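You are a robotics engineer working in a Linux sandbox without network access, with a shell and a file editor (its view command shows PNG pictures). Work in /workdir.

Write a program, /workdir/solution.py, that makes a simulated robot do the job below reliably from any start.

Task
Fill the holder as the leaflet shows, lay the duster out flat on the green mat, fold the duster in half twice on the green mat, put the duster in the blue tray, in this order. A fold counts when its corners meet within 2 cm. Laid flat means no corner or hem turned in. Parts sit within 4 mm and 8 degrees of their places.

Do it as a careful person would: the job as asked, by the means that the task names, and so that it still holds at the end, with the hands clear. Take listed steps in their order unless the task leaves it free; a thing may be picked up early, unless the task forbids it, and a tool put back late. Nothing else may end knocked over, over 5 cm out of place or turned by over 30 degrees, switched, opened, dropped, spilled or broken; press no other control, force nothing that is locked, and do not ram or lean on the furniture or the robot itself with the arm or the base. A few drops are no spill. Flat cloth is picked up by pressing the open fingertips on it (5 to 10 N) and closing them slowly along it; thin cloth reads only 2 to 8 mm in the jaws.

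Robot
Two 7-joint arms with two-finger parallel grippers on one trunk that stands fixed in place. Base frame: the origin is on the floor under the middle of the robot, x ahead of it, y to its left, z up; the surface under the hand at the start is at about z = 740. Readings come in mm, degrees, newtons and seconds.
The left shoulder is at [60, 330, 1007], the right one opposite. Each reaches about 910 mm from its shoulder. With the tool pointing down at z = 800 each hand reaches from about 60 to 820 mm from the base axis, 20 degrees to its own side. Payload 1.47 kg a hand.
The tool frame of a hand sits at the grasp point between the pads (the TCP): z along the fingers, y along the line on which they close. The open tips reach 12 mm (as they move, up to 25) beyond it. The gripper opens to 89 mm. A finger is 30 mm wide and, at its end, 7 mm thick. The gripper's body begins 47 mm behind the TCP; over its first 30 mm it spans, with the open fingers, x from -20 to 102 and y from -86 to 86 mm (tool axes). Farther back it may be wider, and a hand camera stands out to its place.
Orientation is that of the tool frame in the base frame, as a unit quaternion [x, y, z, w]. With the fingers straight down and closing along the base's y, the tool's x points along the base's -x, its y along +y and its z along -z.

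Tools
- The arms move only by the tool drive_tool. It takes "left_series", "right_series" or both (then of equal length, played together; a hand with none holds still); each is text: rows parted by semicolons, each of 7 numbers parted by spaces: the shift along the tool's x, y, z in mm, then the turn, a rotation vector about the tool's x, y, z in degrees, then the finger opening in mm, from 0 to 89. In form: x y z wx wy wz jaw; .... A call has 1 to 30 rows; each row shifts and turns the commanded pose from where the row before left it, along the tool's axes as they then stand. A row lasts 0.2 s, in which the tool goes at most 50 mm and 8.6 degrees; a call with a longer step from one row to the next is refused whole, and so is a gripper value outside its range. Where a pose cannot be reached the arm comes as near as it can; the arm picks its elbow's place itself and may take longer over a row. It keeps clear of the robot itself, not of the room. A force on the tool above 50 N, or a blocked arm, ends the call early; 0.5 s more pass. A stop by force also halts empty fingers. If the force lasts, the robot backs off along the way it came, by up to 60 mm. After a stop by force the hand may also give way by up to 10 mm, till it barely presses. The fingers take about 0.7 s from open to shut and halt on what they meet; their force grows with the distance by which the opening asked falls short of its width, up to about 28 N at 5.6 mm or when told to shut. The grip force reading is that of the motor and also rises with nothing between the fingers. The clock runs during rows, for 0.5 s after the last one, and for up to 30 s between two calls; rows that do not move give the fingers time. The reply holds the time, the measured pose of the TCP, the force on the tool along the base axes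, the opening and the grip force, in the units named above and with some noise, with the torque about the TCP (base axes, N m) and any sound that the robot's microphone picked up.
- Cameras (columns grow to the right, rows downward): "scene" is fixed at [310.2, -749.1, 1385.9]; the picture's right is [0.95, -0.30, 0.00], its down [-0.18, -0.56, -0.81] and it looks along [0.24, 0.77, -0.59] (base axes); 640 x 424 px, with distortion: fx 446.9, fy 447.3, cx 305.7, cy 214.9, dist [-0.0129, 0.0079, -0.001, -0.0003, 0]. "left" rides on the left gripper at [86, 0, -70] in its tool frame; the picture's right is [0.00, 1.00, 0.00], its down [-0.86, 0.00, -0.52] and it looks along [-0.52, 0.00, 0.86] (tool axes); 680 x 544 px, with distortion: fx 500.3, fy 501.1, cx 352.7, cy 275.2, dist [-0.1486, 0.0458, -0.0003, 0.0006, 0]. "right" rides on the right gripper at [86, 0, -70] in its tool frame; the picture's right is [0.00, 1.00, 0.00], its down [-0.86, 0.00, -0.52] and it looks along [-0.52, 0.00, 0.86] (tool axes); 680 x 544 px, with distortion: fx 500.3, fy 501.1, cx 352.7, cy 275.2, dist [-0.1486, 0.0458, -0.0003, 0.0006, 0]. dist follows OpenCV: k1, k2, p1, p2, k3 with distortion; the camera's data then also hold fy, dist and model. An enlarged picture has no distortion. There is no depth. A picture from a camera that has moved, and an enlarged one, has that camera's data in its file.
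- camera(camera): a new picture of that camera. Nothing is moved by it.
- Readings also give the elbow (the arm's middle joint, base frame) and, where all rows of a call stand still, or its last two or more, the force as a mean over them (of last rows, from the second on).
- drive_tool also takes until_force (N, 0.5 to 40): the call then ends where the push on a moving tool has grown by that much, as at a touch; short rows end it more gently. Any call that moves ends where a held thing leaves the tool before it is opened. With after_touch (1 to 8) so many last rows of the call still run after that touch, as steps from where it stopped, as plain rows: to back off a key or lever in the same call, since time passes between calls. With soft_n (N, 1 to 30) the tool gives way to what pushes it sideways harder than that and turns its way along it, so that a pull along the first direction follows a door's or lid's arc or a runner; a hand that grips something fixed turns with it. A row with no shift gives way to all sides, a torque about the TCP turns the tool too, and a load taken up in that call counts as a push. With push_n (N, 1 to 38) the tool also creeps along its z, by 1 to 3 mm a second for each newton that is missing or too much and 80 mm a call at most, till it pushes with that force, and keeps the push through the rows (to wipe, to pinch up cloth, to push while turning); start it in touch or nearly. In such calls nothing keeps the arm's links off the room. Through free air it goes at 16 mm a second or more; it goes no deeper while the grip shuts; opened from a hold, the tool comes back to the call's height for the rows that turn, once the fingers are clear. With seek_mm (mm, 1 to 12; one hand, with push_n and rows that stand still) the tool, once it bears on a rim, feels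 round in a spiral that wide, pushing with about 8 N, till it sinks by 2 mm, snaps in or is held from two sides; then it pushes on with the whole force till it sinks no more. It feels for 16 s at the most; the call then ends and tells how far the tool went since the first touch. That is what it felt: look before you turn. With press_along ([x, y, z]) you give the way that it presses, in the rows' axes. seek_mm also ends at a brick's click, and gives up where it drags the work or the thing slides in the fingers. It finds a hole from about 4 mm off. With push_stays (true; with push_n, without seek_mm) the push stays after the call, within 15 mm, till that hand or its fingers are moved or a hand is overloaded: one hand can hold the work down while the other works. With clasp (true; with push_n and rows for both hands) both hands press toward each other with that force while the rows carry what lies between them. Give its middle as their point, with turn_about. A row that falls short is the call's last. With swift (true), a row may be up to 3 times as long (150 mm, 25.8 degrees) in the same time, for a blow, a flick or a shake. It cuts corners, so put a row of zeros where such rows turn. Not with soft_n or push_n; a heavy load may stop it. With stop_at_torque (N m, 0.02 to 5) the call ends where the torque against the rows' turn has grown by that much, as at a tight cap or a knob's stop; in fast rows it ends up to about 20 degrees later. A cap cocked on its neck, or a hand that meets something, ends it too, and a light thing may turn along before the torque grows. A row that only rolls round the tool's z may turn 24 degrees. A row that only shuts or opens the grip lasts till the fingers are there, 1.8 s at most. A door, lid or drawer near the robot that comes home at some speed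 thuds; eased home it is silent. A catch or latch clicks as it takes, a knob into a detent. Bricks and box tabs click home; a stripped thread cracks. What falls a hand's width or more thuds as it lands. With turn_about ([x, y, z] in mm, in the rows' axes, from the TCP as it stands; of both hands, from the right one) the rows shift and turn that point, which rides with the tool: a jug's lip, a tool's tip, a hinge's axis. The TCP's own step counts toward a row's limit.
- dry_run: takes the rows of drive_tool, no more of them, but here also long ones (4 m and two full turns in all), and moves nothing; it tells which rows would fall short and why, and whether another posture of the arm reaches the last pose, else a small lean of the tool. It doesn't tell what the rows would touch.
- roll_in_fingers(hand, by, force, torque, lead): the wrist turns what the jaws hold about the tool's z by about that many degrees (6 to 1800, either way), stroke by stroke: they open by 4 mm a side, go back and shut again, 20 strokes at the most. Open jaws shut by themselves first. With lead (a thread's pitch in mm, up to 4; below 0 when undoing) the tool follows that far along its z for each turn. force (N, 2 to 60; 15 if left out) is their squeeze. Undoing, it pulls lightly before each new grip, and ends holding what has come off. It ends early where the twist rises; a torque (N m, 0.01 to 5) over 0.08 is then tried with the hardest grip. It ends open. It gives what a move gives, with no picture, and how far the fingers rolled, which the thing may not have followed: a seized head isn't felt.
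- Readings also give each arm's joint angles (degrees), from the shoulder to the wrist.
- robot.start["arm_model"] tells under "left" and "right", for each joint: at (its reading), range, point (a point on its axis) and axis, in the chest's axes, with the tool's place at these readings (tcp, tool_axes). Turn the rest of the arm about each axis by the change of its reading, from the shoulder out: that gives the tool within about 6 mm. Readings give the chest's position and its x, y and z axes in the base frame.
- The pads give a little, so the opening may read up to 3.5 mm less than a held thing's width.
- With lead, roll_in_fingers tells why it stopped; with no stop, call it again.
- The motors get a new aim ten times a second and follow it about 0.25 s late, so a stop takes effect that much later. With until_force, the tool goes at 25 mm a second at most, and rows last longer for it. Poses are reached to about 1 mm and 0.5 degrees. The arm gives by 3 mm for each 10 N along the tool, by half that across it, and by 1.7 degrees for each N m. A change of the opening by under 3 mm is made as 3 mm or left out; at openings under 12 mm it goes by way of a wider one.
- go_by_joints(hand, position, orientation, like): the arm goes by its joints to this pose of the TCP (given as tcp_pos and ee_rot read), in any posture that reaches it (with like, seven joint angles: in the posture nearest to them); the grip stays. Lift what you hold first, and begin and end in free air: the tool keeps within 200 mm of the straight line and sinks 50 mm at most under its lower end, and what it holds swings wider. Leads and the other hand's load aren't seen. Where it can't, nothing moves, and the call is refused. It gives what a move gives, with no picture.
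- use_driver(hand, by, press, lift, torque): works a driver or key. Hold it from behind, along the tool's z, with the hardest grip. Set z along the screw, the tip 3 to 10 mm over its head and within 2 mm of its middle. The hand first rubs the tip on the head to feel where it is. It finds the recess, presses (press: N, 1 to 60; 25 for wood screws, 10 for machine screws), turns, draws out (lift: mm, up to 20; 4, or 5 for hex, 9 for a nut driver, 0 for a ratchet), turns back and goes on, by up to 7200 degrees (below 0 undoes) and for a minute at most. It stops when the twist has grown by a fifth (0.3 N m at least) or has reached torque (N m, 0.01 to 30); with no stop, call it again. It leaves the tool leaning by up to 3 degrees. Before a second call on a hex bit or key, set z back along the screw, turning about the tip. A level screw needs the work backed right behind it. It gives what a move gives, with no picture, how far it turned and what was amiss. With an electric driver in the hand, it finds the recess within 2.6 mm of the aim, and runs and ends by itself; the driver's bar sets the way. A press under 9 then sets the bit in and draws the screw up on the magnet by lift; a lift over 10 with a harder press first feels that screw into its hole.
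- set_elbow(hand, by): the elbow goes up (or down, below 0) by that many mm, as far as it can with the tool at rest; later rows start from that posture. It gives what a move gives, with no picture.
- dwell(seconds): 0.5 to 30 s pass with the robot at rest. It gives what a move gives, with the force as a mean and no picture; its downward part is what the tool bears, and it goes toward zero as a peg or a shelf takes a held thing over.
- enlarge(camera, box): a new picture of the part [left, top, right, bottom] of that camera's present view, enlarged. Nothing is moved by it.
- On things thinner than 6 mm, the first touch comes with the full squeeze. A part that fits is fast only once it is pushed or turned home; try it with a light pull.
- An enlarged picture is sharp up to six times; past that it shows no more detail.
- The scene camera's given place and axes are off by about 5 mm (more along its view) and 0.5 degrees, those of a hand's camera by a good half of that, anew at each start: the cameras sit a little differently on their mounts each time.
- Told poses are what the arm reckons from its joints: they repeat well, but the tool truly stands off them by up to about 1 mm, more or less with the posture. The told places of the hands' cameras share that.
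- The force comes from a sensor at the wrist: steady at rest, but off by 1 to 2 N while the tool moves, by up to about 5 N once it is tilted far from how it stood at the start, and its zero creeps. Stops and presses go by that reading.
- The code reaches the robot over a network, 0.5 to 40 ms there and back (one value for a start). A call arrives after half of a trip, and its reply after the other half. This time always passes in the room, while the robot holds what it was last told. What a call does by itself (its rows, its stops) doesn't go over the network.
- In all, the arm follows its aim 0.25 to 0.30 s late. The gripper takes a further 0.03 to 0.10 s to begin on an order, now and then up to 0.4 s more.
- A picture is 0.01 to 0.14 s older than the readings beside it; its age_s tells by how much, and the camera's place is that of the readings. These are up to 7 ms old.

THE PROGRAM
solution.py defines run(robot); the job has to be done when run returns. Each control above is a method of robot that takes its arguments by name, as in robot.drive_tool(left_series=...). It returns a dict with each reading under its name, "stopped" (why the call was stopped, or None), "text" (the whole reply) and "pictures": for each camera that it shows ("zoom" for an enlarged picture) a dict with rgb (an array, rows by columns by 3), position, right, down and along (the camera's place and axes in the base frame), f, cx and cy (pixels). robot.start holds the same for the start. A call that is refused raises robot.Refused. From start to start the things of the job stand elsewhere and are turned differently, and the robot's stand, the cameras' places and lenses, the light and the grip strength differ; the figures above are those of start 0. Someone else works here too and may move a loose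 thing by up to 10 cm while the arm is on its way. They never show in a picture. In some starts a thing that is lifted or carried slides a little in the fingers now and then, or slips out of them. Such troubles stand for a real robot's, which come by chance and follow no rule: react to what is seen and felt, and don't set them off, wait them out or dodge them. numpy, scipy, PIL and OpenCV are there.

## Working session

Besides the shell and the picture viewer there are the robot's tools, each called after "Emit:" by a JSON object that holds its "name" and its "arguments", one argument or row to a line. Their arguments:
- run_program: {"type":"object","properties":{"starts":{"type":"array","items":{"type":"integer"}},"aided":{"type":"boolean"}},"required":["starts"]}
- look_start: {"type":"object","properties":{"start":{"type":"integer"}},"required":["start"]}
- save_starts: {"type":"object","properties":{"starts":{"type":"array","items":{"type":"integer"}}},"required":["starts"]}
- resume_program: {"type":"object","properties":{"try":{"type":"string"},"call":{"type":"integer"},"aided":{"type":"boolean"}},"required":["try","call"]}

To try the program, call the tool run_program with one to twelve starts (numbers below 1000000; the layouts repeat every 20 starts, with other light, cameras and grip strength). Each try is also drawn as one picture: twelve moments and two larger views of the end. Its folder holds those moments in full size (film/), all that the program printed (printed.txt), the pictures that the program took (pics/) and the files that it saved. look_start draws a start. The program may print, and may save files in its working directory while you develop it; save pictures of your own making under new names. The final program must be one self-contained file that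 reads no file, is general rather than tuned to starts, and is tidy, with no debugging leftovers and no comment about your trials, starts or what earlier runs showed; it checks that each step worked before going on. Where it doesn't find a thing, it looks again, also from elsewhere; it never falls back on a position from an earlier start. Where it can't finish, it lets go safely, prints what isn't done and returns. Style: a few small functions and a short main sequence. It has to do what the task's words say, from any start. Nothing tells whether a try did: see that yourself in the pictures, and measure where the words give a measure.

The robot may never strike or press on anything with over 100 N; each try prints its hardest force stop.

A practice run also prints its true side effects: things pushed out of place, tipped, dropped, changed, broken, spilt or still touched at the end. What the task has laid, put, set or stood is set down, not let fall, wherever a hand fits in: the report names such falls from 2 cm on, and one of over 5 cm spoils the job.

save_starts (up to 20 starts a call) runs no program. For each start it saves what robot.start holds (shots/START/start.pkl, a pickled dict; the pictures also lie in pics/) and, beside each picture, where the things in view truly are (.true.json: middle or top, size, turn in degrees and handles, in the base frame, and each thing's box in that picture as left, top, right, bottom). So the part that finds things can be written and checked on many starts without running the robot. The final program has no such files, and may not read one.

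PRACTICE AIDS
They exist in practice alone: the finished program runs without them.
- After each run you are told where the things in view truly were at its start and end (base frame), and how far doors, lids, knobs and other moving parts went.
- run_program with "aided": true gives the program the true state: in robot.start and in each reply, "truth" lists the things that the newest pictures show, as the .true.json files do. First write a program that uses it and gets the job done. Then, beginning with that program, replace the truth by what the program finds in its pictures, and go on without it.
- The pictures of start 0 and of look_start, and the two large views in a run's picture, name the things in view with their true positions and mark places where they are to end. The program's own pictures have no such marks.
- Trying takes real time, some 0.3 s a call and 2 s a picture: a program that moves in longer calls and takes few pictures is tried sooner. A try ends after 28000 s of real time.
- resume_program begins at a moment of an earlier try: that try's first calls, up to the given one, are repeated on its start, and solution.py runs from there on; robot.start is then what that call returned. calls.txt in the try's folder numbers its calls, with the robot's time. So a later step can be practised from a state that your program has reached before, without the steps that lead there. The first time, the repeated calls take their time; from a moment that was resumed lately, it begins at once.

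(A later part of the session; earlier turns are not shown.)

```bash
cd /workdir && wc -l src/*.py && cat src/5_cloth.py
```

```text
  136 src/1_head.py
  277 src/2_vision.py
  201 src/3_arms.py
  354 src/4_holder.py
  503 src/5_cloth.py
  107 src/dev.py
   17 src/x.py
   40 src/y.py
 1635 total
# ---------------------------------------------------------------- seeing the duster

DUSTER = 268
CLOTH_Z = 746.0
Corner = namedtuple("Corner", "tip inward angle sides")
Cloth = namedtuple("Cloth", "outline centre area corners frame whole")


def outline_corners(outline):
    """The pointed and the widest places of a closed outline that runs anticlockwise in steps of 1 mm."""
    before, after = np.roll(outline, 22, axis=0) - outline, np.roll(outline, -22, axis=0) - outline
    angles = (bearing(before) - bearing(after)) % 360
    places = list(np.flatnonzero((angles < 128) & (angles == ndimage.minimum_filter1d(angles, 41, mode="wrap"))))
    breadth = outline @ np.cross(longest_chord(outline), UP)
    places += [k for k in (np.argmin(breadth), np.argmax(breadth))
               if length(outline[places] - outline[k]).min(initial=99) > 40]
    corners = []
    for k in places:
        runs = [outline[(k + way * np.arange(4, 400)) % len(outline)] - outline[k] for way in (1, -1)]
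        sides = [run[max((n for n in range(20, len(run), 6)
                          if np.abs(np.cross(run[:n], unit(run[n]))[:, 2]).max() < 3 + n / 30), default=15)] for run in runs]
        inward = bearing(runs[0][30]) + (bearing(runs[1][30]) - bearing(runs[0][30])) % 360 / 2
        corners.append(Corner(outline[k], inward, angles[k], np.array(sides)))
    return corners


def longest_chord(outline):
    chords = (outline[::5] - outline[::5, None]).reshape(-1, 3)
    return chords[np.argmax(length(chords))]


def frame_of(outline):
    """Where the four edges of a roughly rectangular outline meet: far left, near left, near right, far right."""
    box = cv2.boxPoints(cv2.minAreaRect(outline[:, :2].astype(np.float32)))
    frame = np.c_[box, outline[:4, 2]]
    frame = frame[np.argsort(bearing(frame - frame.mean(axis=0)))]
    frame = np.roll(frame, -np.argmin(unit(edges_of(frame))[:, 0]), axis=0)
    for _ in range(3):
        normals = np.cross(unit(edges_of(frame)), UP)[:, :2]
        for k, corner in enumerate(frame):
            distances = length(outline - corner)
            nearby = outline[distances < distances.min() + 55, :2]
            both = normals[[k - 1, k]]
            corner[:2] = np.linalg.lstsq(both, (nearby @ both.T).max(axis=0), rcond=None)[0]
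    return frame


def edges_of(frame):
    return np.roll(frame, -1, axis=0) - frame


def see_cloth(picture, table):
    """The duster's outline on the table as one picture shows it, or None."""
    points = grid(picture.on_level(picture.eye + picture.axes[2], CLOTH_Z), 450, 1)
    pixels = picture.pixels(points)
    shown = picture.clear.copy()
    holder = [corners_of(table.holder._replace(size=np.add(HOLDER_SIZE, 6))) - depth * UP for depth in (0, 28)]
    solids = [np.vstack(holder)] + [np.vstack([table.hole(part) + ring(UP, 12) * (part.radius + 6) + level * UP
                                               for level in (0, part.height - 12)]) for part in PARTS]
    for solid in solids:
        cv2.fillConvexPoly(shown, cv2.convexHull(picture.pixels(solid).astype(np.int32)), 0)
    mask = ndimage.binary_opening(sample(picture.colours["yellow"] * shown, pixels) > 0.5)
    contours, _ = cv2.findContours(mask.T.astype(np.uint8), cv2.RETR_EXTERNAL, cv2.CHAIN_APPROX_NONE)
    contour = max(contours, key=cv2.contourArea, default=None)
    if contour is None or cv2.contourArea(contour) < 2500:
        return None
    cells = tuple(contour[::1 if cv2.contourArea(contour, True) > 0 else -1, 0].T)
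    hidden = ndimage.binary_dilation(sample(picture.clear, pixels) < 0.5, iterations=3, border_value=1)[cells]
    rim = ndimage.gaussian_filter1d(points[cells], 1.2, axis=0, mode="wrap")
    along = np.r_[0, np.cumsum(length(np.diff(rim, axis=0)))]
    outline = np.stack([np.interp(np.arange(along[-1]), along, column) for column in rim.T], axis=1)
    corners = [corner for corner in outline_corners(outline)
               if length(rim[hidden] - corner.tip).min(initial=99) > 12 and corner.tip[0] > table.near_edge() + 6]
    moments = cv2.moments(contour)
    centre = points[0, 0] + [moments["m10"] / moments["m00"], moments["m01"] / moments["m00"], 0]
    return Cloth(outline, centre, moments["m00"], corners, frame_of(outline), hidden.sum() < 10)


def look_at_cloth(arms, table):
    """Look down on the whole duster, from as many places as it takes."""
    arms.untwist()
    elsewhere = iter(table.mat.centre + [x, y, 0] for x, y in product((0, -150, 200), (0, 280, -280)))
    for height in (470,) + (560,) * 8:
        aim = table.duster
        hand = "left" if aim[1] > 0 else "right"
        eye = at_height(aim, TABLE_Z + height) - [0.12 * height, 0, 0]
        arms.travel_alone(hand, view_pose(hand, eye), jaw=OPEN, settle=1)
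        cloth = see_cloth(arms.look(hand), table)
        table.duster = cloth.centre if cloth else next(elsewhere)
        if cloth and (cloth.whole or height > 500 and length(aim - cloth.centre) < 15):
            return cloth
    raise Unfinished("the duster was not found")


def dents(cloth):
    """How much is missing from the outline at each corner of its frame."""
    return length(cloth.outline - cloth.frame[:, None]).min(axis=1)


def fullness(cloth):
    """The outline's area as a share of the square on its two longest edges."""
    return cloth.area / np.sort(length(edges_of(cloth.frame)))[2:].prod()


def lies_open(cloth):
    return cloth.area > 0.75 * DUSTER ** 2 and fullness(cloth) > 0.88


def lies_flat(cloth, leniency):
    """Whether the outline is a full square, with no corner or hem turned in."""
    return (lies_open(cloth) and fullness(cloth) > 0.945 - 0.025 * leniency and dents(cloth).max() < 8 + 3 * leniency
            and np.ptp(length(edges_of(cloth.frame))) < 14 + 3 * leniency)


def lies_folded(cloth, size):
    """Whether the outline is a full rectangle of a given size."""
    over = np.sort(length(edges_of(cloth.frame))) - np.repeat(size, 2)
    return over.min() > -16 and over.max() < 10 and dents(cloth).max() < 14 and cloth.area > 0.86 * np.prod(size)


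# ---------------------------------------------------------------- handling the duster

BITE = 40
LEANS = [(lean, 0) for lean in (0, -12, 12, -24, 24, -36, 36)]
TILTS = sorted(product((0, -15, 15, -35, 35), repeat=2), key=lambda tilt: np.hypot(*tilt))

# A pinch starts at a pose with the fingers a bite apart, and drifts by a shift while they close.
Pinch = namedtuple("Pinch", "cost pose bite drift")


def fingertips(pose):
    return pose[:3] + tool_axes(pose)[:, 2] * tip_reach(0)


def tip_pose(place, *angles):
    """The pose with the shut fingertips over a place and their lowest corner at its height."""
    return pose_with([0, 0, tip_reach(0)], place + UP * (np.abs(tool_axes(angles)[2, :2]) @ [15, 7]), *angles)


def easy_pose(hand, place, yaw, obstacles, tilts=TILTS, jaw=BITE):
    """The cost and the pose of the most upright way to bring the fingertips to a place."""
    best = (np.inf, None)
    for tilt in tilts:
        pose = tip_pose(place, yaw, *tilt)
        cost = 0.7 * np.hypot(*tilt) + strain(hand, pose)
        if cost < best[0]:
            best = min(best, (cost + crowding(pose, jaw, obstacles), pose), key=lambda option: option[0])
    return best


def walled(obstacles, place, partner):
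    """The obstacles and a wall that keeps a hand at a place clear of the other hand at its own."""
    toward = unit(partner - place)
    wall = grid(np.zeros(3), 160, 16).reshape(-1, 3) @ [np.cross(toward, UP), UP, toward]
    return np.vstack([obstacles, wall + (place + partner) / 2 - 10 * toward + 170 * UP])


def turn_cost(hand, poses):
    """A cost for a hand that would have to turn the long way round between poses."""
    yaws = [easy_yaw(hand, pose) + wrap(pose[3] - easy_yaw(hand, pose)) for pose in poses]
    return 200 * (np.abs(np.diff(yaws)) > 180).sum()


def holding(arms, hands):
    """Those of the hands that have cloth between their fingers."""
    return [hand for hand in hands if arms.jaws[hand] == 0 and arms.opening(hand) > 0.9]


def span(arms):
    return fingertips(arms.pose("left")) - fingertips(arms.pose("right"))


def parted(poses, by):
    """The poses of the hands, a distance farther apart."""
    middle = np.mean([fingertips(pose) for pose in poses.values()], axis=0)
    return {hand: shifted(pose, unit(at_height(fingertips(pose) - middle, 0)) * by / 2) for hand, pose in poses.items()}


def poses_of(arms, hands, rise=0):
    return {hand: shifted(arms.pose(hand), rise * UP) for hand in hands}


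def approach(arms, pinches, above):
    """Bring the hands over their pinches; tell whether they got there."""
    overs = {hand: shifted(pinch.pose, above * UP) for hand, pinch in pinches.items()}
    arms.jaws.update({hand: pinch.bite for hand, pinch in pinches.items()})
    if len(overs) == 1:
        return arms.travel_alone(*overs.popitem(), height=900)
    highs = {hand: shifted(pose, (900 - pose[2]) * UP) for hand, pose in overs.items()}
    return arms.travel(parted(highs, 100), 900) and arms.move({hand: [highs[hand], overs[hand]] for hand in SIDE})


def slide_fingers(arms, drifts, jaw, force):
    """Press the fingertips on the cloth, and open or shut them slowly while each hand drifts by its shift."""
    arms.drive({hand: [[0] * 6 + [arms.jaws[hand]]] * 4 for hand in drifts}, push_n=force)
    count = int(max(abs(arms.jaws[hand] - jaw) for hand in drifts) / 4.4)
    rows = {}
    for hand, drift in drifts.items():
        widths = np.linspace(arms.jaws[hand], jaw, count + 1)
        x, y, z = drift @ tool_axes(arms.pose(hand)) / count
        rows[hand] = [[x, y, z + tip_reach(a) - tip_reach(b), 0, 0, 0, b] for a, b in zip(widths, widths[1:])]
        rows[hand].append([0] * 6 + [jaw])
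        arms.jaws[hand] = jaw
    arms.drive(rows, push_n=force)


def pinch_up(arms, pinches):
    """Pinch the cloth, with a wider bite for a hand that misses; tell whether every hand holds some."""
    for wider in (0, 8):
        empty = {hand: pinch for hand, pinch in pinches.items() if not holding(arms, [hand])}
        if empty:
            arms.jaws.update({hand: pinch.bite + wider for hand, pinch in empty.items()})
            arms.move({hand: [shifted(pinch.pose, 14 * UP), shifted(pinch.pose, -16 * UP)]
                       for hand, pinch in empty.items()}, speed=25, until_force=3)
            slide_fingers(arms, {hand: pinch.drift for hand, pinch in empty.items()}, 0, 7)
            arms.shift(empty, 18 * UP, speed=60)
    return len(holding(arms, pinches)) == len(pinches)


def withdraw(arms, hands):
    """Open the fingers and take the hands up and apart."""
    if any(arms.jaws[hand] == 0 for hand in hands):
        arms.grip(hands, BITE, steps=3)
    ups = {hand: shifted(pose, max(0, 900 - pose[2]) * UP) for hand, pose in poses_of(arms, hands).items()}
    arms.move({hand: [ups[hand], pose] for hand, pose in parted(ups, 100).items()}, speed=150)


def unpinch(arms, drifts):
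    """Set the pinched pleats down, spread them flat again under the opening fingers, and withdraw."""
    level = {hand: drift for hand, drift in drifts.items() if holding(arms, [hand]) and abs(arms.pose(hand)[5]) < 8}
    if level and not arms.shift(level, -30 * UP, speed=25, until_force=2):
        slide_fingers(arms, level, BITE + 4, 4)
    withdraw(arms, drifts)


def take_cloth(arms, pinches):
    """Pinch the cloth with every hand, or else leave it as it lay; tell whether it is held."""
    held = pinch_up(arms, pinches)
    if not held:
        unpinch(arms, {hand: -pinch.drift for hand, pinch in pinches.items()})
    return held


# ---------------------------------------------------------------- laying the duster flat

def laying_place(table):
    """The middle of the free square, as much on the mat as can be, where the duster is to lie."""
    edge = box_points(((-DUSTER / 2, DUSTER / 2),) * 2 + ((0, 0),), 15)
    shifts = grid(np.zeros(3), 90, 5).reshape(-1, 3)
    places = table.mat.centre + shifts
    holder, tray = (outside(flat, places[:, None] + edge).min(axis=1) for flat in (table.holder, table.tray))
    off_mat = np.maximum(np.abs(shifts) - (MAT_SIZE[0] - DUSTER) / 2 + 5, 0)
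    cost = (0.2 * length(shifts) + off_mat.sum(axis=1) + 4 * np.maximum(off_mat[:, 0] - 12, 0)
            + 0.5 * np.maximum(65 - holder, 0) + 6 * np.maximum(14 - holder, 0)
            + 0.5 * np.maximum(40 - tray, 0) + 4 * np.maximum(16 - tray, 0))
    return at_height(places[np.argmin(cost)], CLOTH_Z)


def corner_bite(cloth, corner):
    """Where to pinch a corner and how wide: at the tip of a bunched one, well inside where two layers may lie."""
    share = cloth.area / DUSTER ** 2
    depth, bite = (16, BITE) if corner.angle < 62 or share < 0.28 else (TUNE["deep"], TUNE["thin"]) if share < 0.56 else (24, BITE)
    return corner.tip + depth * heading(corner.inward), bite


def corner_pinches(hand, cloth, corner, obstacles):
    """The ways to pinch a pleat that runs into a corner."""
    point, bite = corner_bite(cloth, corner)
    for flip, turn in product((0, 180), (0, -15, 15, -35, 35, -60, 60)):
        cost, pose = easy_pose(hand, point, corner.inward + flip + turn, obstacles, LEANS)
        yield Pinch(cost + abs(turn) / 2, pose, bite, 0.45 * bite * heading(corner.inward))


def trail_path(table, hand, pose):
    """The cost and the poses of a way to lift the duster with one hand and trail it across the mat."""
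    obstacles, place, side = table.obstacles(), laying_place(table), SIDE[hand]
    way = [at_height(fingertips(pose), 940)]
    way += [place + [x, 45 + side * y, z] for x, y, z in ((-20, -170, 350), (-55, 150, 35), (-60, 175, 10))]
    costs, path = zip(*(easy_pose(hand, point, side * 90, obstacles) for point in way))
    return max(costs), [shifted(pose, max(0, 900 - pose[2]) * UP), *path]


def trail_across(arms, table, hand):
    arms.move({hand: trail_path(table, hand, arms.pose(hand))[1]}, speed=140)
    unpinch(arms, {hand: BITE / 2 * heading(SIDE[hand] * 90)})
    table.duster, table.trailed = laying_place(table), heading(SIDE[hand] * 90)


def drag_out(arms, table, cloth, corner):
    """Lift the duster by one corner and trail it across the mat; tell whether that was tried."""
    obstacles = table.obstacles()
    pinch, hand = min(((pinch, hand) for hand in SIDE for pinch in corner_pinches(hand, cloth, corner, obstacles)),
                      key=lambda plan: plan[0].cost - 15 * SIDE[plan[1]])
    if pinch.cost > 100 or not approach(arms, {hand: pinch}, 45):
        return False
    if take_cloth(arms, {hand: pinch}):
        trail_across(arms, table, hand)
    return True


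def abreast(table, yaws, middle, width, jaw=BITE):
    """The cost and the poses of the hands side by side, with their fingertips a width apart."""
    obstacles = table.obstacles()
    places = {hand: middle + [0, side * width / 2, 0] for hand, side in SIDE.items()}
    plans = {hand: easy_pose(hand, place, yaws[hand], walled(obstacles, place, places[other(hand)]), jaw=jaw)
             for hand, place in places.items()}
    return sum(plan[0] for plan in plans.values()), {hand: plan[1] for hand, plan in plans.items()}


def arm_gap(hand, place, partner):
    """How near the arm that reaches for a place passes by the other hand."""
    return length(np.linspace(shoulder(hand), place, 30)[:-6, :2] - partner[:2]).min()


def plan_spread(table, cloth, pair):
    """The cost, the pinches, the turn that brings the hands abreast and the way to trail, for a left and a right corner."""
    points = {hand: corner_bite(cloth, corner)[0] for hand, corner in zip(SIDE, pair)}
    apart = points["left"] - points["right"]
    turn = wrap(90 - bearing(apart))
    way = np.sign((points["left"] - cloth.centre) @ np.cross(apart, UP))
    if abs(turn) > 100:
        return np.inf, None, turn, way
    obstacles, place = table.obstacles(), laying_place(table)
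    cost, pinches = abs(turn) / 4, {}
    for (hand, side), corner in zip(SIDE.items(), pair):
        options = []
        for pinch in corner_pinches(hand, cloth, corner, walled(obstacles, points[hand], points[other(hand)])):
            landing = place + np.array([way, side, 0]) * (DUSTER / 2 - 30)
            putting, end = easy_pose(hand, landing, pinch.pose[3] + turn, obstacles, LEANS)
            options.append((pinch.cost + min(putting, 60) + strain(hand, end) + turn_cost(hand, [pinch.pose, end]), pinch))
        least, pinches[hand] = min(options, key=lambda option: option[0])
        cost += least + 2 * max(0, 170 - arm_gap(hand, points[hand], points[other(hand)])) + 200 * (pinches[hand].cost > 110)
    return cost, pinches, turn, way


def swing_abreast(arms, middle, turn):
    """Lift both hands and carry them to a place, turning them as one."""
    paths = {hand: [pose] for hand, pose in poses_of(arms, SIDE, 120).items()}
    start = np.mean([fingertips(path[0]) for path in paths.values()], axis=0)
    for share, path in product((1 / 3, 2 / 3, 1), paths.values()):
        arm = Rotation.from_euler("z", share * turn, degrees=True).apply(path[0][:3] - start)
        path.append(np.array([*(start + share * (middle - start) + arm), path[0][3] + share * turn, *path[0][4:]]))
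    arms.move(paths, speed=140, settle=1)


def plan_landing(table, yaws, way, width):
    """The paths on which the hands, a width apart, trail the hanging duster onto its place."""
    place, inset = laying_place(table), (BITE + 4) * 0.35
    plans = []
    for back, aside in product((0, 12, 25, 50, 90), (0, -15, 15, -40, 40)):
        middle = place + [way * (DUSTER / 2 - 18 - back), aside, 4]
        cost, ends = abreast(table, yaws, middle, width + 2 * inset)
        plans.append((cost + 3 * back + 1.5 * abs(aside) + sum(abs(end[5]) for end in ends.values()), ends, aside))
    _, ends, aside = min(plans, key=lambda plan: plan[0])
    starts = abreast(table, yaws, place + [-way * (DUSTER / 2 + 35), aside, DUSTER + 5], width, 0)[1]
    ends = {hand: shifted(end, [-way * inset, 0, 0]) for hand, end in parted(ends, -2 * inset).items()}
    return {hand: [starts[hand], shifted(starts[hand], [way * 45, 0, -50]),
                   shifted(ends[hand], [-way * 33, 0, 22]), ends[hand]] for hand in SIDE}


def spread(arms, table, cloth, pair):
    """Lift the duster by two places, straighten it between them and trail it onto the mat; tell whether that was tried."""
    cost, pinches, turn, way = min((plan_spread(table, cloth, order) for order in (pair, pair[::-1])), key=lambda plan: plan[0])
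    if cost > 260 or not approach(arms, pinches, 45):
        return False
    if not take_cloth(arms, pinches):
        return True
    table.duster, table.trailed = laying_place(table), way * heading(0)
    swing_abreast(arms, np.array([min(table.duster[0], 460), table.duster[1], CLOTH_Z + DUSTER + 5]), turn)
    slack = cloth.area < 0.7 * DUSTER ** 2 or length(pair[0].tip - pair[1].tip) < 0.96 * DUSTER
    if slack and len(holding(arms, SIDE)) == 2:
        if not arms.move(parted(poses_of(arms, SIDE), DUSTER - 25 - length(span(arms))), speed=10, until_force=2):
            arms.move(parted(poses_of(arms, SIDE), -6))
    if len(holding(arms, SIDE)) == 2:
        arms.move(plan_landing(table, {hand: arms.pose(hand)[3] for hand in SIDE}, way, length(span(arms))), speed=120)
    hands = holding(arms, SIDE)
    if hands and fingertips(arms.pose(hands[0]))[2] > CLOTH_Z + 40:
        withdraw(arms, [other(hands[0])])
        arms.travel({other(hands[0]): arms.rest_pose(other(hands[0]))})
        trail_across(arms, table, hands[0])
    else:
        unpinch(arms, {hand: np.array([way, side, 0]) * (BITE + 4) * 0.35 for hand, side in SIDE.items()})
    return True


def realness(table, cloth, corner):
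    """How likely a pointed place is one of the duster's own corners; those that trailed last hung lowest, and are."""
    behind = (cloth.outline @ table.trailed).min() - corner.tip @ table.trailed
    shape = np.interp(corner.angle, (70, 85, 100, 115), (0.85, 0.7, 0.6, 0.25))
    return max(shape, length(table.trailed) * ramp(behind, -110, -40) * ramp(corner.angle, 180, 110))


def promise(table, cloth, a, b):
    """How likely two pointed places are neighbouring corners of the duster."""
    apart = length(a.tip - b.tip)
    hem = max((a.sides @ unit(b.tip - a.tip)).max(), (b.sides @ unit(a.tip - b.tip)).max())
    beyond = (cloth.outline - a.tip) @ np.cross(unit(b.tip - a.tip), UP)
    diagonal = ramp(apart / length(longest_chord(cloth.outline)), 0.88, 0.96)
    return (realness(table, cloth, a) * realness(table, cloth, b) * (1 - 0.85 * diagonal)
            * np.interp(apart / DUSTER, (0.4, 0.5, 0.9, 1.06, 1.15), (0, 0.45, 1, 1, 0))
            * (0.6 + 0.4 * min(hem / apart, 1)) * (1 - 0.7 * ramp(min(beyond.max(), -beyond.min()), 15, 50)))


def open_out(arms, table, cloth, chance):
    """One go at opening the duster, by two likely corners or else by one."""
    pairs = [(promise(table, cloth, *pair) * chance.uniform(0.8, 1), pair) for pair in combinations(cloth.corners, 2)]
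    pairs = [pair for score, pair in sorted(pairs, key=lambda choice: -choice[0]) if score > TUNE["least"]]
    corners = sorted(cloth.corners, key=lambda corner: -realness(table, cloth, corner) * chance.uniform(0.7, 1)
                     * length(corner.tip - cloth.centre))
    if not (any(spread(arms, table, cloth, pair) for pair in pairs)
            or any(drag_out(arms, table, cloth, corner) for corner in corners)):
        raise Unfinished("the duster lies where no hand can take it")


def lay_flat(arms, table, chance):
    """Spread the duster on the mat till it lies with no corner or hem turned in; give how it lies."""
    for count in range(TUNE["goes"]):
        cloth = look_at_cloth(arms, table)
        leniency = ramp(count, 5, 12)
        if lies_flat(cloth, leniency) and length(cloth.centre - laying_place(table)) < 25 + 25 * leniency:
            return cloth
        open_out(arms, table, cloth, chance)
    raise Unfinished("the duster would not lie flat")


# ---------------------------------------------------------------- folding the duster and putting it away

TUNE = dict(jaw1=38, jaw2=64, jaw3=66, shift1=0, shift2=0, deep=44, thin=34, least=0.1, goes=14)


def plan_lift(hand, point, across, goal, onward, bite, obstacles, tip=0):
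    """The pinch and the end pose of the best way to take a ridge to a goal, turning across to onward."""
    plans = []
    for flip in (-90, 90):
        tilts = [(lean, np.sign(flip) * tip) for lean, _ in LEANS]
        taking, grasp = easy_pose(hand, point, bearing(across) + flip, obstacles, tilts, bite)
        putting, end = easy_pose(hand, goal, bearing(onward) + flip, obstacles, [(grasp[4], 0)])
        cost = taking + putting + abs(grasp[4]) + turn_cost(hand, [grasp, end])
        plans.append((Pinch(cost, grasp, bite, -across * 0.47 * bite * (tip > 0)), end))
    return min(plans, key=lambda plan: plan[0].cost)


def cheapest(plans):
    hand = min(plans, key=lambda hand: plans[hand][0].cost)
    return {hand: plans[hand]}


def tip_over(arms, hands, onward):
    """Open the leading finger, so that the pinched ridge lies down onward, and withdraw."""
    rows = {}
    for hand in hands:
        step = onward * (30 - arms.opening(hand)) / 8 @ tool_axes(arms.pose(hand))
        rows[hand] = [[*step, 0, 0, 0, width] for width in np.linspace(arms.opening(hand), 30, 5)[1:]]
    arms.drive(rows)
    arms.shift(hands, onward * 6, speed=50, jaw=30)
    withdraw(arms, hands)


def lift_and_lay(arms, table, plans, hanging, onward):
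    """Pinch a ridge, lift it till the rest hangs free, and trail it down."""
    pinches = {hand: pinch for hand, (pinch, _) in plans.items()}
    if max(pinch.cost for pinch in pinches.values()) < 170 and approach(arms, pinches, 30) and take_cloth(arms, pinches):
        paths = {hand: [shifted(pinch.pose, UP * (hanging + 25) + unit(pinch.drift) * hanging / 2),
                        shifted(end, UP * (hanging + 25) - onward * (hanging + 60)),
                        shifted(end, UP * 25 - onward * 40), end] for hand, (pinch, end) in plans.items()}
        if not arms.move(paths, speed=80) and holding(arms, plans):
            arms.move({hand: path[-1] for hand, path in paths.items()}, speed=80)
        tip_over(arms, plans, onward)
        table.trailed = onward


def fold_first(arms, table, cloth):
    """Lift the duster by both ends of its middle line and lay it down halved."""
    middles, obstacles = (cloth.frame + edges_of(cloth.frame) / 2)[[0, 2]], table.obstacles()
    line, bite = middles[0] - middles[1], TUNE["jaw1"]
    across, half = unit(np.cross(line, UP)), length(edges_of(cloth.frame))[[0, 2]].mean() / 2
    goal = laying_place(table) + [half / 2 - bite / 2, 0, 3]
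    plans = {hand: plan_lift(hand, middle - side * 16 * unit(line) + TUNE["shift1"] * across, across,
                             goal + [0, side * (length(line) / 2 - 16), 0], heading(0), bite, obstacles)
             for (hand, side), middle in zip(SIDE.items(), middles)}
    lift_and_lay(arms, table, plans, half - bite / 2, heading(0))


def fold_second(arms, table, cloth):
    """Lift the halved duster by its middle and lay it down quartered, with the fold to the right."""
    edges, obstacles = edges_of(cloth.frame), table.obstacles()
    long, bite, onward = (edges[1] - edges[3]) / 2, TUNE["jaw2"], heading(-90)
    middle = cloth.frame.mean(axis=0) + TUNE["shift2"] * unit(long)
    goal = laying_place(table) + onward * (length(long) / 4 - bite / 2) + 7 * UP
    plans = {hand: plan_lift(hand, middle, unit(long), goal, onward, bite, obstacles) for hand in SIDE}
    lift_and_lay(arms, table, cheapest(plans), (length(long) - bite) / 2, onward)


def put_away(arms, table, cloth):
    """Lift the folded duster by its fold and trail it over the rim into the tray."""
    middles, obstacles = cloth.frame + edges_of(cloth.frame) / 2, table.obstacles()
    outward, size, bite = np.cross(unit(edges_of(cloth.frame)[2]), UP), length(middles[2] - middles[0]), TUNE["jaw3"]
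    hanging, onward = size - bite + 10, heading((table.tray.yaw + 45) % 90 - 135)
    goal = at_height(table.tray.centre, CLOTH_Z + 9) + onward * (hanging - size / 2 + 15)
    plans = {hand: plan_lift(hand, middles[2] - outward * (bite / 2 - 10), outward, goal, onward, bite, obstacles, 6)
             for hand in SIDE}
    lift_and_lay(arms, table, cheapest(plans), hanging, onward)
    table.duster = table.tray.centre
```

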